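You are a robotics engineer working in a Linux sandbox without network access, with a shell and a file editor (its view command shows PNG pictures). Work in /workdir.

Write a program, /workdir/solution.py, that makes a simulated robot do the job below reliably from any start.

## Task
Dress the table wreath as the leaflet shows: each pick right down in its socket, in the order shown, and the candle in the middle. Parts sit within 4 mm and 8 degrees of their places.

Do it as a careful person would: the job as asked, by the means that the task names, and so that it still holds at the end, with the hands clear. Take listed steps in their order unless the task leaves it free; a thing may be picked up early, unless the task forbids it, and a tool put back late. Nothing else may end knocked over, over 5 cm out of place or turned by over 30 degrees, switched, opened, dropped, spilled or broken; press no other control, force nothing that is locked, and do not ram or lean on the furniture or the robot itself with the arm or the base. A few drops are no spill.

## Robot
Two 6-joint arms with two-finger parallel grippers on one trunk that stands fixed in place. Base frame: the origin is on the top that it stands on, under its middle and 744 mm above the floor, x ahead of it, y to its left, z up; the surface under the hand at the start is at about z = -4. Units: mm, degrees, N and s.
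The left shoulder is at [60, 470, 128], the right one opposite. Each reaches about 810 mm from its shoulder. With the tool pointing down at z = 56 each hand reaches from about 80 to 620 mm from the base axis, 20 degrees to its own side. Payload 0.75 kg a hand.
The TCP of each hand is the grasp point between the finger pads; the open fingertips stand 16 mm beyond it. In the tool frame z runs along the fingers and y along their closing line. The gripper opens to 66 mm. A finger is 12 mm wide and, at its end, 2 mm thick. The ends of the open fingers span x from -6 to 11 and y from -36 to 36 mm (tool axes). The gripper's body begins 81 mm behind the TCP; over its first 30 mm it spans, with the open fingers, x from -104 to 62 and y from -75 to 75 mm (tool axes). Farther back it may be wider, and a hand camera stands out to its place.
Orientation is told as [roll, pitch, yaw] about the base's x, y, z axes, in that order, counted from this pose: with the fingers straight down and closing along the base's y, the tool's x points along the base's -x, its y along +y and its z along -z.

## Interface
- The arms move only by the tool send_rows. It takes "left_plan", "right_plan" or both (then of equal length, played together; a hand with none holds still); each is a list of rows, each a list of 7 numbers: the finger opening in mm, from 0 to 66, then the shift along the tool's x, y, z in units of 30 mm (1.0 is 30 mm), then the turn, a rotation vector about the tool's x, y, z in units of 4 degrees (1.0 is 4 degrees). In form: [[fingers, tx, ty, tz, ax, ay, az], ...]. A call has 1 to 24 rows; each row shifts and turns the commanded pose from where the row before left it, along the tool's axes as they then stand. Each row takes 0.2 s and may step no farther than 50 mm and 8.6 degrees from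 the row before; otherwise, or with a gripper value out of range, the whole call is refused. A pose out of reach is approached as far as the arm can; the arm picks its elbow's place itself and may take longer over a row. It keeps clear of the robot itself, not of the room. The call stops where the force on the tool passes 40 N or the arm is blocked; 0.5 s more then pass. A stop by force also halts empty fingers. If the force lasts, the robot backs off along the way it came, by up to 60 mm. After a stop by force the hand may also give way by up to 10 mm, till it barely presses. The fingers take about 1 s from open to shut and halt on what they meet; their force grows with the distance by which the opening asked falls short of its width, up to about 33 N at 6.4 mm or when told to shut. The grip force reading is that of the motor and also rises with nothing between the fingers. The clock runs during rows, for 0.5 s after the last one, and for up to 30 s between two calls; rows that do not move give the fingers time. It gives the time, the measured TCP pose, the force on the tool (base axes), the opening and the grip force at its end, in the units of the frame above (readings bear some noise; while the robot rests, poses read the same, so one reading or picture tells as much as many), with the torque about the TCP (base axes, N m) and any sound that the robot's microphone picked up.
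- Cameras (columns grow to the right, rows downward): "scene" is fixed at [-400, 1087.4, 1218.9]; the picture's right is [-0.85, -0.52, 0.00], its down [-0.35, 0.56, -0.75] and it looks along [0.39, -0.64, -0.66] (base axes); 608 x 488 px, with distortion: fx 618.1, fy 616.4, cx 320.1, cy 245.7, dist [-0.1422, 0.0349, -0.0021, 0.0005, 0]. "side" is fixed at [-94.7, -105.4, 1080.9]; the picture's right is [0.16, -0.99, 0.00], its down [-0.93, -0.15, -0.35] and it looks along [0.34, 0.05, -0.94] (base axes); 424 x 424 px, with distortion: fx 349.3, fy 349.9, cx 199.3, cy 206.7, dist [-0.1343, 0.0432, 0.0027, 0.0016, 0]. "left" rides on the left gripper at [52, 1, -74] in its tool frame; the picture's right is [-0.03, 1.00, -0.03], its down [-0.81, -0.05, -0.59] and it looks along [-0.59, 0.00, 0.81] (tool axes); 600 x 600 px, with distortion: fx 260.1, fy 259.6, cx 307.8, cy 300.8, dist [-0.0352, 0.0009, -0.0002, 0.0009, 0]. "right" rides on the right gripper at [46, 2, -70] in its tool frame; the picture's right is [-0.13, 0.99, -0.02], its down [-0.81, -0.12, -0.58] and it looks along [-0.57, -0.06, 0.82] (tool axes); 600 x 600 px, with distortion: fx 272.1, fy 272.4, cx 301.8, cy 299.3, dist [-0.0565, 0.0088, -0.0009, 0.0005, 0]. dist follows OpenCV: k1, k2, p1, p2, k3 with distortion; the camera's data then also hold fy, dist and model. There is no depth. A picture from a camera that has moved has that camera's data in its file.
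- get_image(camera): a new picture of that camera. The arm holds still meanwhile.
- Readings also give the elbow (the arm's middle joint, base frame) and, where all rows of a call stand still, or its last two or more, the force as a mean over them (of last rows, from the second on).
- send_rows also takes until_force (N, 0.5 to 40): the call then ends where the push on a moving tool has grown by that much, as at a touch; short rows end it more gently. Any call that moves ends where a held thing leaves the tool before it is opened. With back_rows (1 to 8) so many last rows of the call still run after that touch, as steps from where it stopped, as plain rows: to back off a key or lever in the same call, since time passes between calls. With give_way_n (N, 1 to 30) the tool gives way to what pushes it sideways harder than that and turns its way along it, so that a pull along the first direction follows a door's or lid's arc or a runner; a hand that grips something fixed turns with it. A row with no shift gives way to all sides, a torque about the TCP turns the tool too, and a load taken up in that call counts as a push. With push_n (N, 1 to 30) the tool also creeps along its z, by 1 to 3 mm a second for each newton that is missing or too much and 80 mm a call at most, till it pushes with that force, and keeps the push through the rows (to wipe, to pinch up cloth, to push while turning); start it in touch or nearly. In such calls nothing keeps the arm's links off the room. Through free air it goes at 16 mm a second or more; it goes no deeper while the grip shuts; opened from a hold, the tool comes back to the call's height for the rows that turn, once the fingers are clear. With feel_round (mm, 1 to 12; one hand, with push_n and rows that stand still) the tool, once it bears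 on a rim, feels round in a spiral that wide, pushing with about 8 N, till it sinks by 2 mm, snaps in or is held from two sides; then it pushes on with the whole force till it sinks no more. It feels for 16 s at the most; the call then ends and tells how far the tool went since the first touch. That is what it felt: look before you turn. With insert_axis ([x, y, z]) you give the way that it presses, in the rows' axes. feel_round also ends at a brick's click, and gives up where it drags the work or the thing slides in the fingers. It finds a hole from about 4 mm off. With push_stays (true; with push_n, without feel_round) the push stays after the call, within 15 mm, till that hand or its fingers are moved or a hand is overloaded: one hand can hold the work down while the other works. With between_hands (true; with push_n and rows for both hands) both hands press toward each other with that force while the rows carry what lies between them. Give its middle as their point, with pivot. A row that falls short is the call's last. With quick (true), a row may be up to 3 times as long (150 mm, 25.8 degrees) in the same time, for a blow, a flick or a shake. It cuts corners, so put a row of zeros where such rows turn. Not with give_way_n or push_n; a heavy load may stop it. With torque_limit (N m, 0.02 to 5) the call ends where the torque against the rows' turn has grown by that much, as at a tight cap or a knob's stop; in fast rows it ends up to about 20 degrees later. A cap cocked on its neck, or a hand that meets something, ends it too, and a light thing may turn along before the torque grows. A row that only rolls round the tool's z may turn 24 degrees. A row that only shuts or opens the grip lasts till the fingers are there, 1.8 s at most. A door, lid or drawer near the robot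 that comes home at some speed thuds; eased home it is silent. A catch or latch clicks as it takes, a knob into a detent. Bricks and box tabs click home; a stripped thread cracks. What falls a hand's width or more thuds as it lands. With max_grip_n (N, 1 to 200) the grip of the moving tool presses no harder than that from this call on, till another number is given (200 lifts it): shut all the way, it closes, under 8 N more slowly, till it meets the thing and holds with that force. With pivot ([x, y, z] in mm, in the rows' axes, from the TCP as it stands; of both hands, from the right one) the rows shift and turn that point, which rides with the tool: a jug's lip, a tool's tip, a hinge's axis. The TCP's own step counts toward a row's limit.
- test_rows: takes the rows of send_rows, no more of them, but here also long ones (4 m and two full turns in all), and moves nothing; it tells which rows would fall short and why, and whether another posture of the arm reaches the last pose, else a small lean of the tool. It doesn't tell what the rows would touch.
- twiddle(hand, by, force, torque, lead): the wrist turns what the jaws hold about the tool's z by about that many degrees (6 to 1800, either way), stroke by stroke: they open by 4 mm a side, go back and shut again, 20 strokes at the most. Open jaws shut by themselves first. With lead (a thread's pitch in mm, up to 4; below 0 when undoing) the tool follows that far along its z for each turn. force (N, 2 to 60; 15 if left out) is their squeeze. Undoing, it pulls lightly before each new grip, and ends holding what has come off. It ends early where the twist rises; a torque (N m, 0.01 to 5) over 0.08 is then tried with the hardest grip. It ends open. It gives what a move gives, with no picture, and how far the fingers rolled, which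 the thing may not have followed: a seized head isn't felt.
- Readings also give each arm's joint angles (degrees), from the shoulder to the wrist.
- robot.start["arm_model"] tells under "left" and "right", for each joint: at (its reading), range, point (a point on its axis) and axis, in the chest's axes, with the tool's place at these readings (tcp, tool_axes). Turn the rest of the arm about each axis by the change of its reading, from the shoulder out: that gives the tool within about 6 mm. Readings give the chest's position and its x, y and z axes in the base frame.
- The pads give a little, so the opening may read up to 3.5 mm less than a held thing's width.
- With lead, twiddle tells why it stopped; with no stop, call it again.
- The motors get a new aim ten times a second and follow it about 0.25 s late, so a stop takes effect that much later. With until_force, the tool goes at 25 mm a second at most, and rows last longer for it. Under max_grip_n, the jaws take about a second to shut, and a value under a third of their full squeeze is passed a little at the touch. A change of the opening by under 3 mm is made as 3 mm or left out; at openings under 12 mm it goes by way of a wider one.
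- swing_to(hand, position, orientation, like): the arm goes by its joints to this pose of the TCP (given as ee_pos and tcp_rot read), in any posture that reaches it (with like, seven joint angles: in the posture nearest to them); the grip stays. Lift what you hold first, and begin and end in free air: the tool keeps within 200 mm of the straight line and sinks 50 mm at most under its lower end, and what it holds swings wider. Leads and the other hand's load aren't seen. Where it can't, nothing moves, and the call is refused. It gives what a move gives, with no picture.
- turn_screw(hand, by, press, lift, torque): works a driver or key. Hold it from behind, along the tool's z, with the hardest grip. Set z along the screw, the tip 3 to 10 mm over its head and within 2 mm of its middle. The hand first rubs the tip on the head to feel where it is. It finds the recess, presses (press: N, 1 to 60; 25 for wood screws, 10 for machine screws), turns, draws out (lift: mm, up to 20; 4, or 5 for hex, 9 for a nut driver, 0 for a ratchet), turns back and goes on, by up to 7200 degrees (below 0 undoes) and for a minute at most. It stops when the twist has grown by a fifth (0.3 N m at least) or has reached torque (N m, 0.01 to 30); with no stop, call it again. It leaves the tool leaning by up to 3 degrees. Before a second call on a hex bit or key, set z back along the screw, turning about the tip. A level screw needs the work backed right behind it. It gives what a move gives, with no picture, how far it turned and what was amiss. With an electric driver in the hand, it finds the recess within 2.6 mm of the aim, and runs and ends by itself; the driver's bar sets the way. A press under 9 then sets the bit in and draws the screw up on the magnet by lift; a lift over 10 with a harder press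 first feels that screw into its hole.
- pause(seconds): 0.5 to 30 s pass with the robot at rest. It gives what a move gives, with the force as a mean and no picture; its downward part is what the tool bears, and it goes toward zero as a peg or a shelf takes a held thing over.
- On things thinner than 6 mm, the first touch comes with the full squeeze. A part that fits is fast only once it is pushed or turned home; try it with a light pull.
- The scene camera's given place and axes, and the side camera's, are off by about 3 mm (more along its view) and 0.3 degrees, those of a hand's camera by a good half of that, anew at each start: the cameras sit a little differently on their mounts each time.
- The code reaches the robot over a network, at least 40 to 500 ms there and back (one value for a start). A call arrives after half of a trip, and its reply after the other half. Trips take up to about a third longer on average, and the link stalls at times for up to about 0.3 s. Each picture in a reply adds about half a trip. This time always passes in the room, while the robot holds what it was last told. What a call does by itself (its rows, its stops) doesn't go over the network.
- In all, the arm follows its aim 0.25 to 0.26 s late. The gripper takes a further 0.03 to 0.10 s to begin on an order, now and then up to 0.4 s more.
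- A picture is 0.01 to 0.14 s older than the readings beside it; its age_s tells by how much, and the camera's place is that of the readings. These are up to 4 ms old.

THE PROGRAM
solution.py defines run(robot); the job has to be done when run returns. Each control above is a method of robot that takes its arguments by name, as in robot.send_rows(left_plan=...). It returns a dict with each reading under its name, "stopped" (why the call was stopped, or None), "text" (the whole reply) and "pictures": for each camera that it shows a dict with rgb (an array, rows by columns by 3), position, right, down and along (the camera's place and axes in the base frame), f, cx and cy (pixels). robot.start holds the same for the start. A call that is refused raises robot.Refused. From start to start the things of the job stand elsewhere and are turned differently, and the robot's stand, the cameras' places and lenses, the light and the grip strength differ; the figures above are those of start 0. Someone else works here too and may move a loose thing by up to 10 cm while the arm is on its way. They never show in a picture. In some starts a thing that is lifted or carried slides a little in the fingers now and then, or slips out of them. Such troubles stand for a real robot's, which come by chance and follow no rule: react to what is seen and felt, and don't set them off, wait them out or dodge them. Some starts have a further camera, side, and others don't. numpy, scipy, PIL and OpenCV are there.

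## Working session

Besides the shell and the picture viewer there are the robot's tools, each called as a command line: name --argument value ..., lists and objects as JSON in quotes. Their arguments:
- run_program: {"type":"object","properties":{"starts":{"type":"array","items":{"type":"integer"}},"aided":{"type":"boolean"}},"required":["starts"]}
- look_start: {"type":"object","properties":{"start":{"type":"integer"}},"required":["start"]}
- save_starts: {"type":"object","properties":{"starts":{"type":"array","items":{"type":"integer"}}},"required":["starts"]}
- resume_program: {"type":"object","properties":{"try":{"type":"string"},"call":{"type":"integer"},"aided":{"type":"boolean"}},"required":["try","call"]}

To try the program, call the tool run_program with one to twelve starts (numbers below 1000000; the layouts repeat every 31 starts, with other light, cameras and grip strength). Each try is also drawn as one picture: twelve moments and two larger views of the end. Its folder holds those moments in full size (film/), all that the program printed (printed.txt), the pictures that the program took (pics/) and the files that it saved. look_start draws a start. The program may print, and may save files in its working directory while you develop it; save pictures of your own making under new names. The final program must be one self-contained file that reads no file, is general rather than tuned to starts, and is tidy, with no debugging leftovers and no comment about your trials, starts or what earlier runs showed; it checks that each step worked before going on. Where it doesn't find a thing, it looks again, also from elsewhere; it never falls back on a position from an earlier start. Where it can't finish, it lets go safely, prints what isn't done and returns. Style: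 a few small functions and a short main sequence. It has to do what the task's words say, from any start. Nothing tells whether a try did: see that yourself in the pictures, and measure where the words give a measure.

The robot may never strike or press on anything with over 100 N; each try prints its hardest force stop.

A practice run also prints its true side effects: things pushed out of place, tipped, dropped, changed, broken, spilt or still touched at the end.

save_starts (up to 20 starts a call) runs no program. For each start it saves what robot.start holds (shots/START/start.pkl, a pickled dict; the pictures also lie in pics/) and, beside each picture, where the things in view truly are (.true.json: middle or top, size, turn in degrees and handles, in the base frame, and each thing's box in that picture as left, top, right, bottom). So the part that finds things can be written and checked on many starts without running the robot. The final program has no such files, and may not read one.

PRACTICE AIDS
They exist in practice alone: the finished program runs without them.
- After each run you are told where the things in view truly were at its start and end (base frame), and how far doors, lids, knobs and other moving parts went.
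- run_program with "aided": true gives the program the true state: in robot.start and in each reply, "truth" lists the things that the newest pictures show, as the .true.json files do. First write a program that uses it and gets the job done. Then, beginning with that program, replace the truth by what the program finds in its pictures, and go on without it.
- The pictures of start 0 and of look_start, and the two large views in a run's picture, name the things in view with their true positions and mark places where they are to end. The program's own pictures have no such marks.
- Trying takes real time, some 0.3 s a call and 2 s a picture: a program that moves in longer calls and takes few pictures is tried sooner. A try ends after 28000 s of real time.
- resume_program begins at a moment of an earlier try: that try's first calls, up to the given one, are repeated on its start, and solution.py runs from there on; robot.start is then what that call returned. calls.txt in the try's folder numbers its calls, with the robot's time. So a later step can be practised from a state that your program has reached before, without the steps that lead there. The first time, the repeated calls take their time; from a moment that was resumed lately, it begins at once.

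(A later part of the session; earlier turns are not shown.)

```bash
cd /workdir; wc -l dev/src/*.py; cat dev/build.sh; cat dev/recorder.py; cat dev/src/10_geometry.py dev/src/20_arm.py
```

```text
   96 dev/src/10_geometry.py
  156 dev/src/20_arm.py
   82 dev/src/30_view.py
  139 dev/src/40_wreath.py
  138 dev/src/50_parts.py
  133 dev/src/60_scene.py
  144 dev/src/70_plan.py
  178 dev/src/80_skills.py
   41 dev/src/90_main.py
 1107 total
#!/bin/sh
cd /workdir
if [ "$1" = final ]; then cat dev/src/*.py | grep -v '#D$' > solution.py; else cat dev/src/*.py dev/recorder.py > solution.py; fi
python3 -c "import ast;ast.parse(open('/workdir/solution.py').read())" && wc -l solution.py


import pickle as _pickle, time as _time, traceback as _tb, sys as _sys, builtins as _b
np.set_printoptions(precision=1, suppress=True, linewidth=190)
GL, TR, DUMPS, _OUT, _M = [], [], [], [], []
_HALF={'pu':33,'go':34.5,'pi':41.5,'he':47.5,'ca':40}
def print(*a):
    line = ' '.join(str(x) for x in a); _OUT.append(line)
    if line.startswith(('TROUBLE', 'END', 'Not', 'Done')): _b.print(line)
def check(part, scene):
    tr = REC.truth
    if not tr: return ''
    if not _M:
        T = [t for t in REC.start['truth'] if 'wreath' in t['name']][0]; W = scene.wreath
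        R = turn('z', (W.phase - T['yaw'] + 15) % 30 - 15); _M.append(pose(R, W.middle - R @ np.r_[T['centre'][:2], T['foot_top_z'][1]]))
    mid = part.foot + part.axis * part.scale * _HALF[part.kind.name[:2]]
    c = [(carry(_M[0], np.array([t['centre']]))[0] - mid, t['tilt']) for t in tr if part.kind.name in t['name']]
    if not c: return 'truth: none'
    d, t = min(c, key=lambda x: length(x[0]))
    return f'truth {d} tilt {t} mine {angle_between(part.axis, UP):.0f}'
def dump(view, part, mouth=None):
    DUMPS.append((REC.pics - 1, KINDS.index(part.kind), part.scale, part.frame, mouth, view.arm.error)); _OUT[-1] += f' pic{REC.pics - 1}'
class _Recorder:
    def __init__(s, robot):
        s._r = robot; s.start = robot.start; s.Refused = robot.Refused; s.log = [('start', {}, s._strip(robot.start))]; s.pics = 0; s.truth = robot.start.get('truth')
    def _strip(s, o):
        o = dict(o); o['pictures'] = {c: {k: v for k, v in p.items() if k != 'rgb'} for c, p in o.get('pictures', {}).items()}; return o
    def __getattr__(s, name):
        def call(**kw):
            try: o = getattr(s._r, name)(**kw)
            except s.Refused as e:
                s.log.append((name, kw, str(e))); raise
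            if name == 'get_image': s.pics += 1; s.truth = o.get('truth')
            s.log.append((name, kw, s._strip(o))); return o
        return call
_run = run
def run(robot):
    global REC
    REC = _Recorder(robot); t0 = _time.time()
    try: _run(REC)
    finally:
        _pickle.dump(REC.log, open('log.pkl', 'wb')); _pickle.dump((GL, DUMPS), open('dbg.pkl', 'wb'))
        open('out.txt', 'w').write('\n'.join(_OUT) + f'\nwall {_time.time()-t0:.0f} cpu {_time.process_time():.0f}\n')
"""Dress the table wreath as its leaflet shows.

Both arms are first calibrated on the wreath's sockets while they survey the table. Each part is then
found, gripped with the hand leaning so that its camera sees the peg, measured in the hand, set into its
socket with light touches, and checked. Lengths are in mm, angles in degrees, poses are 4 x 4 matrices.
"""
from collections import namedtuple

import cv2
import numpy as np
from scipy.ndimage import gaussian_filter
from scipy.optimize import least_squares, linear_sum_assignment
from scipy.spatial import cKDTree
from scipy.spatial.transform import Rotation

UP = np.array([0.0, 0.0, 1.0])
RANDOM = np.random.default_rng(0)


class Trouble(Exception):
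    """A step did not work."""


# ---------------------------------------------------------------- geometry

def unit(v):
    return v / (np.linalg.norm(v, axis=-1, keepdims=True) + 1e-12)


def length(v):
    return np.linalg.norm(v, axis=-1)


def angle_between(a, b):
    return np.degrees(np.arccos(np.clip((unit(a) * unit(b)).sum(-1), -1, 1)))


def bearing(v):
    return np.degrees(np.arctan2(v[..., 1], v[..., 0]))


def level(angle):
    """Level unit vectors with these bearings."""
    a = np.radians(angle)
    return np.stack([np.cos(a), np.sin(a), 0 * a], -1)


def grid(*values):
    """All combinations of the values, one to a row."""
    return np.stack(np.meshgrid(*values, indexing="ij"), -1).reshape(-1, len(values)).astype(float)


def patch(middle, reach, step=1.0):
    """A level square of points (rows x columns x 3) round a middle."""
    steps = np.arange(-reach, reach + step / 2, step)
    return middle + grid(steps, steps, [0]).reshape(len(steps), -1, 3)


def turn(axes, *angles):
    """Rotation matrices from Euler angles, which may be arrays."""
    angles = np.stack(np.broadcast_arrays(*angles), -1)
    flat = Rotation.from_euler(axes, angles.reshape(-1, len(axes)), degrees=True)
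    return flat.as_matrix().reshape(*angles.shape[:-1], 3, 3)


def pose(axes, place):
    place = np.asarray(place, float)
    out = np.zeros(np.broadcast_shapes(axes.shape[:-2], place.shape[:-1]) + (4, 4))
    out[..., :3, :3], out[..., :3, 3], out[..., 3, 3] = axes, place, 1
    return out


def shifted(frame, by):
    return pose(frame[..., :3, :3], frame[..., :3, 3] + by)


def carry(frame, points):
    """Points (n x 3) given in a frame, or in each of many frames, in the frame's parent."""
    return points @ np.swapaxes(frame[..., :3, :3], -1, -2) + frame[..., None, :3, 3]


def leaning(place, heading, lean):
    """Tool poses that point down and lean toward a heading, with the hand's camera on the low side."""
    return pose(turn("ZY", heading, 180 - np.asarray(lean, float)), place)




def pointing(axis):
    """Rotation matrices whose z runs along these axes."""
    return turn("ZYZ", bearing(axis), angle_between(axis, UP), -bearing(axis))


def lathe(profile, count=24):
    """Points on a body that is round about z, from pairs of height and radius."""
    return np.concatenate([z * UP + r * level(np.arange(count) * 360 / count) for z, r in profile])
# ---------------------------------------------------------------- arms

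UPPER_ARM, FOREARM, HAND, ELBOW_BEND = 305.85, 300.0, 199.7, 11.23
JOINT_RANGE = np.array([[-130, -70, 24, -120, 14, -166], [130, 66, 170, 120, 121, 166]])
REST = np.array([0.0, -35, 110, 0, 95, 0])
FINGERS_DOWN = np.diag([-1.0, 1, -1])
OPEN = 62.0


def links(q):
    """Elbow, wrist and tool pose, from the shoulder, for joint angles (... x 6)."""
    waist, shoulder, bend, roll, pitch, spin = np.moveaxis(q, -1, 0)
    elbow = UPPER_ARM * turn("ZY", waist, shoulder + ELBOW_BEND)[..., 2]
    forearm = turn("ZY", waist, shoulder + bend)
    wrist = elbow + FOREARM * forearm[..., 2]
    tool = forearm @ turn("ZYZ", roll, pitch, spin)
    return elbow, wrist, pose(tool, wrist + HAND * tool[..., 2])


def inverse(tool):
    """Joint angles, elbow up, for tool poses from the shoulder; too far a pose gives a straight elbow."""
    wrist = tool[..., :3, 3] - HAND * tool[..., :3, 2]
    reach, slope = length(wrist), angle_between(wrist, UP)
    upper, lower = (np.degrees(np.arccos(np.clip((a * a + reach ** 2 - b * b) / (2 * a * reach), -1, 1)))
                    for a, b in ((UPPER_ARM, FOREARM), (FOREARM, UPPER_ARM)))
    hand = np.swapaxes(turn("ZY", bearing(wrist), slope + lower), -1, -2) @ tool[..., :3, :3]
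    return np.stack([bearing(wrist), slope - upper - ELBOW_BEND, upper + lower + ELBOW_BEND, bearing(hand[..., 2]),
                     angle_between(hand[..., 2], UP), bearing(hand[..., 2, :] * [-1, 1, 0])], -1)


def load(q):
    """The arm's own weight as each joint bears it, in rough units."""
    elbow, wrist, tool = links(q)
    fore, hand = wrist - elbow, tool[..., :3, 3] - wrist
    out, axes = level(q[..., 0]), turn("ZYZ", q[..., 0], q[..., 1] + q[..., 2], q[..., 3])
    moment = np.cross(UP, hand)
    return np.stack([0 * out, (elbow + 0.55 * fore + 0.15 * hand) * out, (fore + 0.27 * hand) * out,
                     moment * axes[..., 2], moment * axes[..., 1], 0 * out], -2).sum(-1) / 300


def slack(q):
    """How far the joints are from the nearest end of their range."""
    return np.minimum(q - JOINT_RANGE[0], JOINT_RANGE[1] - q).min(-1)


def camera_pose(picture):
    axes = np.column_stack([picture["right"], picture["down"], picture["along"]])
    return pose(Rotation.from_matrix(axes).as_matrix(), picture["position"])


class Arm:
    """One arm. Joint angles are the motors' readings; poses are true ones, by the calibration in `error`."""
    ERROR_SIZES = np.array([2, 2, 2, 4, 3, 4] + [0.01, 0.5, 0.7, 0.3, 0.3, 0.01] + [4, 4, 2] + [1.5] * 3 + [0.2] * 3)

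    def __init__(self, robot, name):
        self.robot, self.name, self.side = robot, name, 1 if name == "left" else -1
        self.shoulder = np.add(robot.start["chest position"], robot.start["arm_model"][name]["point"][1])
        self.error = np.zeros(21)  # joint offsets, sag, the shoulder's shift, the camera's shift and turn
        self.trail = np.zeros((2, 6))  # learnt lag of each joint, going back and going forward
        self.fingers, self.squeeze, self.cast = OPEN, 200, None
        self.read(robot.start)
        self.command = self.q
        self.mount = np.linalg.inv(self.reading) @ camera_pose(robot.start["pictures"][name])

    def read(self, reply):
        self.reading = pose(turn("xyz", *reply[self.name + "_tcp_rot"]) @ FINGERS_DOWN, reply[self.name + "_ee_pos"])
        self.q = inverse(shifted(self.reading, -self.shoulder))
        self.opening = reply[self.name + "_opening"]
        self.force = np.array(reply[self.name + "_contact_force"])

    def true_links(self, q):
        elbow, wrist, tool = links(q + self.error[:6] + self.error[6:12] * load(q))
        shoulder = self.shoulder + self.error[12:15]
        return elbow + shoulder, wrist + shoulder, shifted(tool, shoulder)

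    def tool(self, q=None):
        return self.true_links(self.q if q is None else q)[2]

    def eye(self):
        """The camera's pose in the tool frame."""
        return self.mount @ pose(turn("xyz", *self.error[18:]), self.error[15:18])

    def joints(self, tool):
        q = inverse(shifted(tool, -self.shoulder - self.error[12:15])) - self.error[:6]
        return q - self.error[6:12] * load(q)

    def lag(self, q, way):
        """How far the joints come to rest from their command, by weight and friction, when going this way."""
        weight = load(q)
        friction = [0.17, 0.45, 0.1, 0.17, 0.28, 0.22] + [0, 0.55, 0.33, 0, 0, 0] * abs(weight)
        learnt = self.trail.mean(0) + way * (self.trail[1] - self.trail[0]) / 2
        return [0, 0.25, 0, 0, 0, 0] + [0, 0.8, 0.38, 0.3, 0.3, 0] * weight - way * friction + learnt

    def anchor(self):
        """Give the present command as an absolute pose, since rows only ever add to it."""
        tool = shifted(links(self.command)[2], self.shoulder)
        angles = Rotation.from_matrix(tool[:3, :3] @ FINGERS_DOWN).as_euler("xyz", degrees=True)
        like = np.insert(self.command * [-self.side, 1, 1, -self.side, 1, -self.side], 2, 0)
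        self.read(self.robot.swing_to(hand=self.name, position=tool[:3, 3].tolist(), orientation=angles.tolist(),
                                      like=like.tolist()))

    def play(self, commands):
        """Send one row for each set of joint angles."""
        tools = links(np.vstack([self.command, commands]))[2]
        steps = np.linalg.inv(tools[:-1]) @ tools[1:]
        turns = Rotation.from_matrix(steps[:, :3, :3]).as_rotvec(degrees=True)
        rows = np.column_stack([np.full(len(steps), self.fingers), steps[:, :3, 3] / 30, turns / 4])
        for batch in np.array_split(rows, -(-len(rows) // 24)):
            reply = self.robot.send_rows(**{self.name + "_plan": batch.tolist()}, max_grip_n=self.squeeze)
            self.read(reply)
            if reply["stopped"] or "out of reach" in reply["text"]:
                self.command = self.q
                raise Trouble(reply["stopped"] or "the arm fell short")
        self.command = np.array(commands[-1])

    def sweep(self, *postures):
        """Go through these postures, joint by joint, and come to rest."""
        commands = [self.command]
        for q in postures:
            fine = links(np.linspace(commands[-1], q, 11))[2]
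            steps = np.linalg.inv(fine[:-1]) @ fine[1:]
            spin = np.degrees(Rotation.from_matrix(steps[:, :3, :3]).magnitude())
            count = 2 + int(10 * max(length(steps[:, :3, 3]).max() / 35, spin.max() / 7.5))
            goal = q - self.lag(q, np.clip(q - commands[-1], -1, 1))
            commands += list(np.linspace(commands[-1], goal, count + 1)[1:])
        self.play(commands[1:] + commands[-1:])
        self.trail *= 0.7

    def glide(self, tool, free=True):
        """Move the hand straight to a pose. In free air, learn from where the joints come to rest."""
        here = self.tool()
        shift, spin = (tool - here)[:3, 3], Rotation.from_matrix(tool[:3, :3] @ here[:3, :3].T).as_rotvec()
        shares = np.linspace(0, 1, 4 + int(max(length(shift) / 10, length(spin) * 20)))[:, None]
        path = self.joints(pose(Rotation.from_rotvec(shares * spin).as_matrix() @ here[:3, :3],
                                here[:3, 3] + shares * shift))
        pace = np.gradient(path, shares[:, 0], axis=0)
        ways = np.sign(pace) * (abs(pace) > [0.03, 0.04, 0.04, 0.1, 0.1, 0.2])
        self.play(path - self.lag(path, ways))
        GL.append((self.name, free, path[0], path[-1], self.q, self.command, self.trail.copy()))  #D
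        if free:
            self.trail += 0.6 * np.clip(self.q - path[-1], -0.5, 0.5) * [ways[-1] < 0, ways[-1] > 0]

    def settle(self, tool, point, within):
        """Glide to a pose, and again until a point that rides with the hand is within so many mm of its aim."""
        for _ in range(5):
            self.glide(tool)
            print("      settle", (self.tool() - tool)[:3] @ np.r_[point, 1])  #D
            if length((self.tool() - tool)[:3] @ np.r_[point, 1] * [1, 1, 0.35]) < within:
                break

    def grip(self, fingers, squeeze=200):
        self.fingers, self.squeeze = fingers, squeeze
        self.play([self.command] * 3)

    def look(self):
        return View(self, self.robot.get_image(camera=self.name)["pictures"][self.name])
```

```bash
cd /workdir; cat dev/src/30_view.py dev/src/40_wreath.py
```

```text
# ---------------------------------------------------------------- pictures

# Mean and spread of log(red / green), log(blue / green) and log(red), all taken against the table's colour.
TABLE, WOOD, STRAW, ORANGE, WHITE, BROWN, PURPLE, GREY, YELLOW = range(9)
COLOURS = np.float32([(0.0, 0.02, -0.1, 0.05, 0.06, 0.35), (0.25, 0.03, -0.03, 0.06, 0.06, 0.22),
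                      (0.24, -0.13, 0.3, 0.07, 0.06, 0.28), (0.6, -0.9, 0.35, 0.13, 0.18, 0.35),
                      (0.115, 0.16, 0.4, 0.035, 0.045, 0.3), (0.3, 0.06, -0.95, 0.09, 0.08, 0.27),
                      (0.63, 0.56, -0.55, 0.15, 0.11, 0.4), (0.09, 0.23, -0.8, 0.05, 0.07, 0.4),
                      (0.22, -0.45, 0.45, 0.07, 0.18, 0.3)])
# Sections of a finger: tool z, thickness, least and greatest tool x.
FINGER = np.array([(-75, 27, -33, 25), (-45, 27, -33, 25), (-20, 18, -22, 17), (0, 9, -13, 12), (16, 2, -6, 8)])


class View:
    """A picture from a hand's camera, with the joint readings at which it was taken."""

    def __init__(self, arm, picture):
        self.arm, self.rgb = arm, np.float32(picture["rgb"])
        self.q = inverse(shifted(camera_pose(picture) @ np.linalg.inv(arm.mount), -arm.shoulder))
        self.focal, self.centre = np.array([picture["f"], picture["fy"]]), np.array([picture["cx"], picture["cy"]])
        self.lens = np.array(picture["dist"], float)
        self.tint = self.rgb - 0.65 * self.rgb.mean(-1, keepdims=True)  # shading counts less than colour
        self.place()
        self.clear = np.ones(self.rgb.shape[:2], np.float32)
        finger = np.array([(x, arm.opening / 2 + y, z) for z, thick, *xs in FINGER for x in xs for y in (0, thick + 2)])
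        for side in (1, -1):
            pixels = self.project(carry(self.tool, finger * [1.1, side, 1.05]))[0]
            cv2.fillConvexPoly(self.clear, cv2.convexHull(np.int32(np.clip(pixels, -9999, 9999))), 0)

    def place(self):
        """Work out where the picture was taken from, by the arm's present calibration."""
        self.tool = self.arm.tool(self.q)
        camera = self.tool @ self.arm.eye()
        self.axes, self.eye = camera[:3, :3], camera[:3, 3]

    def distort(self, xy):
        k1, k2, p1, p2, k3 = self.lens
        r2 = np.minimum((xy * xy).sum(-1, keepdims=True), 5)
        return xy * (1 + r2 * (k1 + r2 * (k2 + r2 * k3)) + 2 * xy @ [[p2], [p1]]) + r2 * [p2, p1]

    def project(self, points):
        """Pixels of points in the base frame, and the pixels that a millimetre spans there."""
        local = (points - self.eye) @ self.axes
        depth = np.maximum(local[..., 2:], 1)
        return self.distort(local[..., :2] / depth) * self.focal + self.centre, self.focal[0] / depth[..., 0]

    def sample(self, image, points):
        """What an image the size of this picture holds at a table (rows x columns x 3) of points."""
        return cv2.remap(image, np.float32(self.project(points)[0]), None, cv2.INTER_LINEAR)

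    def classify(self, table):
        """Share each pixel out among the colours. The table, at this height, gives the camera's colour cast."""
        logs = np.log(cv2.GaussianBlur(self.rgb, (0, 0), 1.0) + 4)
        ground = patch(np.array([300, 0, table]), 500, 8)[28:88]
        seen = self.sample(logs, ground)[self.sample(self.clear, ground) > 0.999]
        green = seen @ [-0.5, 1, -0.5]
        if self.arm.cast is None:
            self.arm.cast = np.median(seen[green > 0.6 * np.percentile(green, 90)], axis=0)
        seen = seen[green > self.arm.cast @ [-0.5, 1, -0.5] - 0.05]
        logs -= np.median(np.vstack([seen, np.tile(self.arm.cast, (100, 1))]), axis=0)
        features = logs @ np.float32([[1, 0, 1], [-1, -1, 0], [0, 1, 0]])
        features[..., 1] = np.maximum(features[..., 1], -0.9)
        odds = np.dstack([(1 + np.square((features - mean) / spread).sum(-1) / 8) ** -5.5
                          for mean, spread in COLOURS.reshape(-1, 2, 3)])
        self.colour = np.uint8(255 * odds * (self.clear / (odds.sum(-1) + 1e-4))[..., None])
        return self


def contrast(a, b):
    """How clearly two tints differ, from 0 to 1."""
    return np.minimum(8 * length(a - b) / (length(a + b) + 20), 1)


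def vote(views, points):
    """The share of each colour in what the views show at a table of points."""
    total = 0
    for view in views:
        nearness = np.minimum(350 / length(points - view.eye), 1) ** 3
        total = total + view.sample(view.colour, points) * np.float32(nearness[..., None])
    return total / (total.sum(-1, keepdims=True) + 100)


# ---------------------------------------------------------------- the wreath, and calibration on its sockets

RING, SOCKET_TOP, CUP_TOP, BOARD = 110.0, 50.0, 37.0, 20.5
CUP = 12  # the sockets are places 0 to 11, counted anticlockwise


class Wreath:
    def __init__(self, values):
        self.values = np.array(values, float)
        self.middle, self.phase, self.scale = self.values[:3], self.values[3], self.values[4] / RING
        self.sockets = self.middle + self.values[4] * level(self.phase + 30 * np.arange(12))
        self.table = self.middle[2] - SOCKET_TOP * self.scale
        self.mouths = np.vstack([self.sockets, self.middle - (SOCKET_TOP - CUP_TOP) * self.scale * UP])
        self.seats = self.mouths * [1, 1, 0] + (self.table + BOARD * self.scale) * UP

    def moved(self, shift, angle):
        return Wreath(self.values + np.r_[shift[:2], 0, angle, 0])


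def socket_spots(view, middle, reach):
    """Places level with a middle, and within reach of it, that look like empty sockets: dark green discs."""
    points = patch(middle, reach)
    flat = view.sample(view.rgb, points) + 5
    disc = np.float32(np.clip((8.5 - length(patch(0, 11))) / 3, 0, 1))
    likeness = np.pad(cv2.matchTemplate(-flat[..., 0], disc, cv2.TM_CCOEFF_NORMED), 11)
    greener = cv2.filter2D(np.log(flat[..., 1] / flat[..., 0]), -1, disc / disc.sum() - (1 - disc) / (1 - disc).sum())
    spots = []
    for i, j in np.argwhere((likeness == cv2.dilate(likeness, np.ones((9, 9)))) & (likeness > 0.8) & (greener > 0.1)):
        before, after = likeness[[i - 1, i], [j, j - 1]], likeness[[i + 1, i], [j, j + 1]]
        spots.append(points[i, j] + np.r_[(after - before) / (4 * likeness[i, j] - 2 * (before + after) + 1e-9), 0])
    return np.reshape(spots, (-1, 3))


def match_sockets(spots, wreath, within):
    """The numbers of the sockets that have a spot within so many mm, and those spots."""
    gaps = length(wreath.sockets[:, None] - spots)
    numbers, chosen = np.nonzero(gaps == gaps.min(1, keepdims=True, initial=within))
    return numbers, spots[chosen]


def sight_sockets(view, wreath, within=7):
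    numbers, spots = match_sockets(socket_spots(view, wreath.middle, 140 + within), wreath, within)
    return view, numbers, view.project(spots)[0]


def guess_wreath(view):
    """The ring of twelve that takes in most of a picture's socket-like spots, or None."""
    spots = socket_spots(view, np.array([350, 0, SOCKET_TOP]), 340)
    flat = spots @ [1, 1j, 0]
    spokes = (flat[:, None] - flat) / (np.exp(2j * np.pi / 3) - 1)
    rings = [Wreath([middle.real, middle.imag, SOCKET_TOP, np.angle(spoke, deg=True), abs(spoke)])
             for middle, spoke in zip((flat - spokes).ravel(), spokes.ravel()) if 0.75 < abs(spoke) / RING < 1.3]
    counts = [len(match_sockets(spots, ring, 12)[0]) for ring in rings]
    return rings[np.argmax(counts)] if max(counts, default=0) >= 7 else None


def adjust(wreath, sightings):
    """Fit the wreath and the errors of the arms to sightings of sockets: (view, numbers, pixels)."""
    arms = list(dict.fromkeys(view.arm for view, _, _ in sightings))

    def misfit(x):
        for arm, error in zip(arms, x[5:].reshape(len(arms), -1)):
            arm.error = error * Arm.ERROR_SIZES
        for view, _, _ in sightings:
            view.place()
        sockets = Wreath(x[:5]).sockets
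        off = np.concatenate([view.project(sockets[numbers])[0] - pixels for view, numbers, pixels in sightings])
        return np.r_[(off / 0.5 / (1 + length(off)[:, None] ** 2) ** 0.35).ravel(), x[5:]]

    x = least_squares(misfit, np.r_[wreath.values, np.ravel([arm.error / Arm.ERROR_SIZES for arm in arms])],
                      max_nfev=30).x
    misfit(x)
    return Wreath(x[:5])


def combine(guesses, within):
    """Fit one wreath to pairs of a view and the wreath as that view puts it."""
    middle = np.median([ring.middle for _, ring in guesses], axis=0)
    wreath = min((ring for _, ring in guesses), key=lambda ring: length(ring.middle - middle))
    sightings = []
    for view, ring in guesses:
        view.place()
        _, numbers, pixels = sight_sockets(view, ring, within)
        if len(numbers) >= 4 and length(ring.middle - wreath.middle) < 80:
            sightings.append((view, (numbers + round((ring.phase - wreath.phase) / 30)) % 12, pixels))
    return adjust(wreath, sightings)


def calibrate(views):
    """Find the wreath, and calibrate the arms on it: first each by itself, then both together."""
    rings = {}
    for arm in dict.fromkeys(view.arm for view in views):
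        guesses = [(view, ring) for view in views if view.arm is arm and (ring := guess_wreath(view))]
        if len(guesses) < 2:
            raise Trouble("the wreath is not seen")
        rings[arm] = combine(guesses, 12)
    return combine([(view, rings[view.arm]) for view in views], 7)


def face_front(wreath, views):
    """The wreath with its first socket on the right, where the board's grain runs out."""
    points = patch(wreath.seats[CUP], 75, 2)
    board = abs(length(points - wreath.seats[CUP]) - 55) < 15
    grain = 0
    for view in views:
        if view.sample(view.clear, points).min() > 0.9:
            along_x, along_y = np.gradient(gaussian_filter(np.log(view.sample(view.rgb, points).sum(-1)), 1.5))
            grain += ((along_x + 1j * along_y)[board] ** 2).sum()
    right = np.angle(grain, deg=True) / 2 - 90
    print("grain", right)  #D
    return wreath.moved([0, 0], 30 * round((right - wreath.phase) / 30))


def follow(wreath, view, within):
    """The wreath as a view has it, going by the empty sockets in sight and most by the nearest."""
    numbers, spots = match_sockets(socket_spots(view, wreath.middle, 140 + within), wreath, within)
    if len(numbers) == 0:
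        raise Trouble("the wreath is not where it was")
    weights = (100 / length(spots - view.eye)) ** 6
    spokes, gaps = wreath.sockets[numbers] - wreath.middle, spots - wreath.sockets[numbers]
    spoke, gap = np.average(spokes, 0, weights), np.average(gaps, 0, weights)
    angle = weights @ np.cross(spokes - spoke, gaps - gap)[:, 2] / (weights @ length(spokes - spoke) ** 2 + 30)
    print("      follow", numbers, gap, round(np.degrees(angle), 2), length(gaps - gap - angle * np.cross(UP, spokes - spoke)))  #D
    return wreath.moved(gap - angle * np.cross(UP, spoke), np.degrees(angle))


def refind(wreath, views):
    """The wreath as new views have it, when it may have been moved and be partly dressed."""
    ground = patch(wreath.middle - 10 * UP, 300, 3)
    ring = np.float32(abs(length(patch(0, 150, 3)) - RING * wreath.scale) < 22)
    shares = vote(views, ground)
    score = cv2.filter2D(shares[..., STRAW] - shares[..., TABLE], -1, ring, borderType=cv2.BORDER_CONSTANT)
    wreath = wreath.moved(ground[np.unravel_index(score.argmax(), score.shape)] - wreath.middle, 0)
    spokes = np.vstack([socket_spots(view, wreath.middle, 145) for view in views]) - wreath.middle
    spokes = spokes[abs(length(spokes) - RING * wreath.scale) < 8]
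    turned = np.angle(np.exp(12j * np.radians(bearing(spokes) - wreath.phase)).sum(), deg=True) / 12
    return wreath.moved([0, 0], turned)
```

```bash
cd /workdir; cat dev/src/50_parts.py dev/src/60_scene.py
```

```text
# ---------------------------------------------------------------- the parts

# A body has a profile (heights over the part's foot, with radii), colours, and edges that are ragged by so much.
Body = namedtuple("Body", "profile colours ragged")
Kind = namedtuple("Kind", "name middle squeeze lying bodies")
PALE = [STRAW, YELLOW, WOOD]
PEG = Body([(0, 3), (34, 3)], PALE + [BROWN], 0.25)
PUMPKIN = Kind("pumpkin", 45, 14, 63, [
    Body([(33.2, 8), (35.2, 16), (39.8, 21), (45.2, 22.2), (50.6, 20.9), (55.6, 16), (57.6, 8)], [ORANGE], 0.6), PEG,
    Body([(56, 3.3), (66, 1.6)], [BROWN, ORANGE, WOOD], 0.6)])
GOURD = Kind("gourd", 46, 10, 65, [
    Body([(34, 8), (36.2, 15), (40.5, 20), (46, 21.3), (51.5, 20), (56.5, 15), (58.5, 8)], [WHITE], 0.6), PEG,
    Body([(57, 3.3), (69.5, 1.8)], PALE + [BROWN, TABLE], 0.6)])
CONE = Kind("pine cone", 56, 16, 76, [
    Body([(35, 7), (41, 15), (49, 18.7), (57, 19.3), (65, 17.5), (75, 12), (84.5, 3)], [BROWN], 1.2),
    PEG._replace(colours=PALE)])
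HEATHER = Kind("heather", 77, 14, 80, [
    Body([(58, 8), (69, 12.2), (77, 14.6), (84, 16), (90, 12), (97, 4)], [PURPLE], 1.8),
    Body([(34.5, 7), (54, 7)], PALE, 0.6), PEG])
CANDLE = Kind("candle", 40, 16, 0, [Body([(0, 22), (80, 22)], [STRAW, YELLOW], 0.3)])

# The leaflet: the order of the work, and what goes in each socket and in the cup.
KINDS = [PUMPKIN, CANDLE, GOURD, CONE, HEATHER]
PATTERN = [PUMPKIN, CONE, GOURD, HEATHER] * 3 + [CANDLE]


class Part:
    """A pick or the candle. Its frame has the origin at its foot and z along it."""

    def __init__(self, kind, scale, frame):
        self.kind, self.scale, self.frame = kind, scale, frame
        self.foot, self.axis = frame[:3, 3], frame[:3, 2]
        self.middle = self.foot + kind.middle * scale * self.axis

    def at(self, frame):
        return Part(self.kind, self.scale, frame)

    def about(self, middle, axis):
        return self.at(pose(pointing(axis), middle - self.kind.middle * self.scale * unit(axis)))

    def cloud(self, count=24):
        """Points all over the part."""
        rings = [(z, np.interp(z, *np.transpose(body.profile)) + 2 * body.ragged) for body in self.kind.bodies
                 for z in np.linspace(body.profile[0][0], body.profile[-1][0], count // 2)]
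        return carry(self.frame, self.scale * lathe(rings, count))


def outline(view, part, body):
    """Points, about 2 mm apart, round a body's outline in a view, and the outward directions there."""
    points = carry(part.frame, part.scale * lathe(body.profile))
    local = (points - view.eye) @ pointing(part.middle - view.eye)
    hull = cv2.convexHull(np.float32(local[:, :2] / local[:, 2:]), returnPoints=False)[:, 0]
    hull = np.r_[hull, hull[0]]
    along = np.r_[0, length(np.diff(unit(local[hull]), axis=0)).cumsum()] * local[:, 2].mean()
    steps = np.linspace(0, along[-1], 8 + int(along[-1] / 2), endpoint=False)
    rim = np.column_stack([np.interp(steps, along, column) for column in points[hull].T])
    return rim, unit(np.cross(np.roll(rim, -1, 0) - np.roll(rim, 1, 0), rim - view.eye))


def edges(view, body, rim, out, reach):
    """How far outside an outline the picture has the body's edge, and how plain that edge is (0 to 1)."""
    points = rim[:, None] + np.linspace(-1.5, 1.5, 19)[:, None] * reach * out[:, None]
    tint, own = view.sample(view.tint, points), view.sample(view.colour, points)[..., body.colours].sum(-1) / 255
    inner, outer = tint[:, :4].mean(1, keepdims=True), tint[:, -4:].mean(1, keepdims=True)
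    inside = np.clip(((tint - outer) * (inner - outer)).sum(-1) / (length(inner - outer) ** 2 + 1e-6), 0, 1)
    plain = own[:, :4].mean(1) * (1 - 0.3 * own[:, -4:].mean(1)) * contrast(inner, outer)[:, 0]
    return (inside - 0.5).sum(1) * reach / 6, plain


def evidence(view, part, surface, reach):
    """For each body's points in sight: the points, outward directions, gaps to the edge, plainness and precision."""
    blur, outlines = length(part.middle - view.eye) / 400, []
    for body in part.kind.bodies:
        rim, out = outline(view, part, body)
        near = min(max(reach, 3 * blur, 2.5 * body.ragged), 0.9 * max(r for _, r in body.profile))
        seen = (view.sample(view.clear, (rim + 1.5 * near * out)[None])[0] > 0.9) & (rim[:, 2] > surface(rim) - 2)
        for other, outward in outlines:
            from_head = abs((rim - part.middle) @ part.axis)
            seen &= from_head > from_head.min() + 2
            if length(other.mean(0) - view.eye) < length(rim.mean(0) - view.eye):
                seen &= ((rim[:, None] - other) * outward).sum(-1).max(1) > 1.5
        outlines.append((rim, out))
        gap, plain = edges(view, body, rim, out, near)
        plain /= 1 + (2 * gap / near) ** 2
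        yield rim[seen], out[seen], gap[seen], plain[seen], np.hypot(body.ragged, blur)


def fit(part, views, surface, reaches=(6, 5, 4, 3, 2, 2), trust=(30, 40)):
    """Settle a part on its outline in the views, held near where it was by trust (mm, degrees).

    Returns the part and the plainness of each point of its outlines."""
    first = part
    for reach in reaches:
        rows = [np.column_stack([np.eye(6), np.r_[first.middle - part.middle, np.cross(part.axis, first.axis)]])
                / np.repeat([trust[0], np.radians(trust[1])], 3)[:, None]]
        found = [found for view in views for found in evidence(view, part, surface, reach)]
        for rim, out, gap, plain, precision in found:
            rows.append(np.column_stack([out, np.cross(rim - part.middle, out), gap]) * plain[:, None] / precision / 2)
        rows = np.vstack(rows)
        step = np.linalg.lstsq(rows[:, :6], rows[:, 6], rcond=None)[0]
        part = part.about(part.middle + step[:3], part.axis + np.cross(step[3:], part.axis))
    return part, np.concatenate([[0]] + [plain for *_, plain, _ in found])


def likely_axes(part, views, axes, count):
    """Those of the axes, well apart, along which the views show a peg or stem from the part's middle."""
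    frames = pose(pointing(axes), part.middle - part.kind.middle * part.scale * axes)
    head, *shafts = part.kind.bodies
    score = 3 * vote(views, carry(frames, part.scale * lathe(head.profile, 8)))[..., head.colours].sum(-1).mean(-1)
    for body in shafts:
        (low, radius), (high, _) = np.multiply(body.profile, part.scale)
        line = carry(frames, np.arange(low + 2, high, 3)[:, None] * UP)
        for view in views:
            aside = unit(np.cross(axes[:, None], line - view.eye)) * (radius + 3)
            left, middle, right = (view.sample(view.tint, line + side * aside) for side in (-1, 0, 1))
            own = view.sample(view.colour, line)[..., body.colours].sum(-1) / 255
            score += (own * np.minimum(contrast(middle, left), contrast(middle, right))).sum(-1) / 10 / len(views)
    for _ in range(count):
        yield axes[score.argmax()]
        score[angle_between(axes, axes[score.argmax()]) < 20] = -1


def recognise(part, views, surface):
    """The pose of a part of which only the rough middle is known, and how well the views bear it out."""
    views = [view for view in views if view.sample(view.clear, patch(part.middle, 15, 15)).min() > 0.9]
    views = sorted(views, key=lambda view: length(view.eye - part.middle))[:5]
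    if len(views) < 2:
        return part, 0
    results = [fit(part, views, surface)]
    axes = unit(RANDOM.normal(size=(3000, 3)))
    axes = axes[axes[:, 2] > -0.1] if part.kind is CANDLE else axes
    for middle in (part.middle, results[0][0].middle):
        for axis in likely_axes(part.about(middle, UP), views, axes, 2):
            results.append(fit(part.about(middle, axis), views, surface))
    part, plain = max(results, key=lambda result: (result[1] - 0.25).sum() * (1.1 if result[0].axis[2] > 0.95 else 1))
    return part, plain.mean()


# ---------------------------------------------------------------- the scene

CELL = 5
HOLDER = np.array([206, 136, 27])
WREATH_PROFILE = [(27, CUP_TOP), (28, BOARD), (84, BOARD), (86, 38), (98, SOCKET_TOP), (122, SOCKET_TOP), (134, 38),
                  (136, BOARD), (145, BOARD), (146, 0)]
# Where the left hand looks from (x, y, z, heading, lean); the right hand mirrors it.
SURVEY = np.array([(300, 370, 330, -90, 0), (420, 380, 280, -40, 0), (380, 260, 310, 0, 8), (320, 280, 300, 70, 0),
                   (170, 220, 330, 10, 0), (250, 80, 220, -20, 18), (300, 50, 230, -65, 0), (370, 90, 220, -135, 18),
                   (290, 160, 300, -90, 0), (140, 210, 290, -175, 0), (30, 220, 290, -80, 0)])


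def best_boxes(score, ground, size, bearings, count):
    """Frames of the boxes of this size that hold the most score, with the least round them."""
    cells = patch(0, CELL * (max(size) // 8 + 4), CELL)
    fits = []
    for angle in bearings:
        beyond = (abs(cells @ turn("z", angle))[..., :2] - np.divide(size, 2)).max(-1)
        box, rim = beyond < 0, abs(beyond - 8) < 8
        fits.append(cv2.filter2D(score, -1, box / box.sum() - 0.6 * rim / rim.sum(), borderType=cv2.BORDER_CONSTANT))
    fits, frames = np.array(fits), []
    for _ in range(count):
        k, i, j = np.unravel_index(fits.argmax(), fits.shape)
        frames.append(pose(turn("z", bearings[k]), ground[i, j]))
        fits[:, length(ground - ground[i, j]) < max(size)] = -1
    return frames


class Scene:
    """What stands where on the table."""

    def __init__(self, wreath, views):
        self.wreath, self.scale, self.table = wreath, wreath.scale, wreath.table
        ground = patch(np.array([320, 0, self.table]), 640, CELL)[36:-36]
        low, high = vote(views, ground), vote(views, ground + HOLDER[2] * self.scale * UP)
        green = np.uint8(gaussian_filter(low[..., TABLE], 2) > 0.6)
        top = cv2.fillConvexPoly(green, cv2.convexHull(cv2.findNonZero(green)), 1)
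        away = length((ground - wreath.middle)[..., :2]) > 150 * self.scale
        paper = (low[..., WHITE] + 0.7 * low[..., PALE].sum(-1) - low[..., TABLE]) * top
        paper[ground[..., 0] < wreath.middle[0] + 50] = -1
        leaflet, = best_boxes(paper * away, ground, (70, 420), np.arange(-30, 31, 2), 1)
        wall = ground[(cv2.dilate(top, None) > top) & (ground[..., 0] > leaflet[0, 3])]
        self.fixtures = fixtures(leaflet, wall, {view.arm for view in views})
        behind = (ground - leaflet[:3, 3]) @ leaflet[:3, :3]
        top = (cv2.erode(top, np.ones((7, 7))) > 0) & ((behind[..., 0] < -40) | (abs(behind[..., 1]) > 215))
        wood = (1 - high[..., TABLE] - high[..., GREY] + high[..., WOOD]) * top * away
        self.holders = best_boxes(wood, ground, HOLDER[:2] * self.scale, np.arange(0, 180, 3), 2)
        self.parts = search(views, self, ground, top)
        self.bare = ground[cv2.erode(np.uint8(gaussian_filter(low[..., TABLE], 1) > 0.6), np.ones((11, 11))) > 0]

    def surface(self, points):
        """The height of the table, holder or wreath under these points."""
        radius = length((points - self.wreath.middle)[..., :2]) / self.scale
        height = np.interp(radius, *np.transpose(WREATH_PROFILE))
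        for holder in self.holders:
            inside = (abs((points - holder[:3, 3]) @ holder[:3, :2]) < HOLDER[:2] * self.scale / 2 + 2).all(-1)
            height = np.where(inside, HOLDER[2], height)
        return self.table + height * self.scale

    def obstacles(self, but=None):
        """A search tree of points on everything that stands on the table, but for one part."""
        ground = patch(self.wreath.middle * [1, 1, 0], 560, 4).reshape(-1, 3)
        ground[:, 2] = self.surface(ground)
        return cKDTree(np.vstack([ground[ground[:, 2] > self.table + 1], self.fixtures]
                                 + [part.cloud() for part in self.parts if part is not but]))

    def place_of(self, part):
        """The number of the place in which a part sits as the leaflet shows, or None."""
        gaps = length(self.wreath.seats + part.kind.middle * self.scale * UP - part.middle)
        number = gaps.argmin()
        sunk = abs(part.foot[2] - self.wreath.seats[number, 2]) < 4.5
        return number if PATTERN[number] is part.kind and gaps[number] < 14 and sunk and part.axis[2] > 0.94 else None

    def empty(self, kind):
        taken = [self.place_of(part) for part in self.parts]
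        return [number for number, wanted in enumerate(PATTERN) if wanted is kind and number not in taken]

    def loose(self, kind):
        return [part for part in self.parts if part.kind is kind and self.place_of(part) is None]


def fixtures(leaflet, wall, arms):
    """Points on the leaflet, the wall, the robot's mast and the arms' bases."""
    tent = grid(np.arange(-100, 101, 4), np.arange(-235, 236, 10), [0])
    tent += [65, 0, 290] - 2.9 * abs(tent[:, :1]) * UP
    mast = lathe([(z, np.interp(z, [35, 40, 95, 110], [54, 40, 40, 26])) for z in range(0, 700, 10)])
    base = np.vstack([lathe([(z, 66 if z < 85 else 58) for z in range(10, 170, 10)]),
                      grid(np.arange(-190, 103, 8), np.arange(-100, 101, 8), [10])])
    return np.vstack([carry(leaflet, tent), mast] + [wall[::3] + z * UP for z in range(0, 600, 20)]
                     + [base + arm.shoulder * [1, 1, 0] for arm in arms])


def search(views, scene, ground, allowed):
    """The parts that the views show over the allowed ground."""
    places = ground + np.arange(12, 112, CELL)[:, None, None, None] * UP
    shares = np.array([vote(views, layer) for layer in places])
    allowed = allowed & (places[..., 2] > scene.surface(ground) + 8)
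    parts = []
    for kind in KINDS:
        share = shares[..., kind.bodies[0].colours].sum(-1) ** 3
        width = 2.4 if kind is CANDLE else 1.6
        score = (gaussian_filter(share, width) - gaussian_filter(share, (width, 5, 5))) * allowed
        found = []
        while len(found) < 7 and sum(plain > 0.55 for _, plain in found) < PATTERN.count(kind):
            place = places[np.unravel_index(score.argmax(), score.shape)]
            if kind is CANDLE and not found:
                place = scene.wreath.seats[CUP] + kind.middle * scene.scale * UP
            part, plain = recognise(Part(kind, scene.scale, np.eye(4)).about(place, UP), views, scene.surface)
            score[length((places - place) * [1, 1, 0.6]) < 32] = 0
            twin = any(length(part.middle - other.middle) < 28 and known > plain - 0.1 for other, known in found)
            found.append((part, 0 if twin else plain))
        found.sort(key=lambda result: -result[1])
        print("  found", kind.name, [(p.middle.round().tolist(), int(angle_between(p.axis, UP)), round(float(b), 2)) for p, b in found if b > 0.28])  #D
        parts += [part for part, plain in found[:PATTERN.count(kind)] if plain > 0.33]
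    return parts


def survey(arms, wreath):
    """Look the table over with both hands. The first time, when no wreath is known, calibrate them too."""
    views = []
    for arm in arms:
        jitter = RANDOM.uniform(-1, 1, SURVEY.shape) * [20, 20, 0, 12, 0] * (wreath is not None)
        for x, y, z, heading, lean in (SURVEY + jitter) * [1, arm.side, 1, arm.side, 1]:
            arm.sweep(np.clip(arm.joints(leaning((x, y, z), heading, lean)), *JOINT_RANGE))
            views.append(arm.look())
        arm.sweep(REST)
    known = wreath or calibrate(views)
    for view in views:
        view.place()
        view.classify(known.table)
    return Scene(refind(known, views) if wreath else face_front(known, views), views)
```

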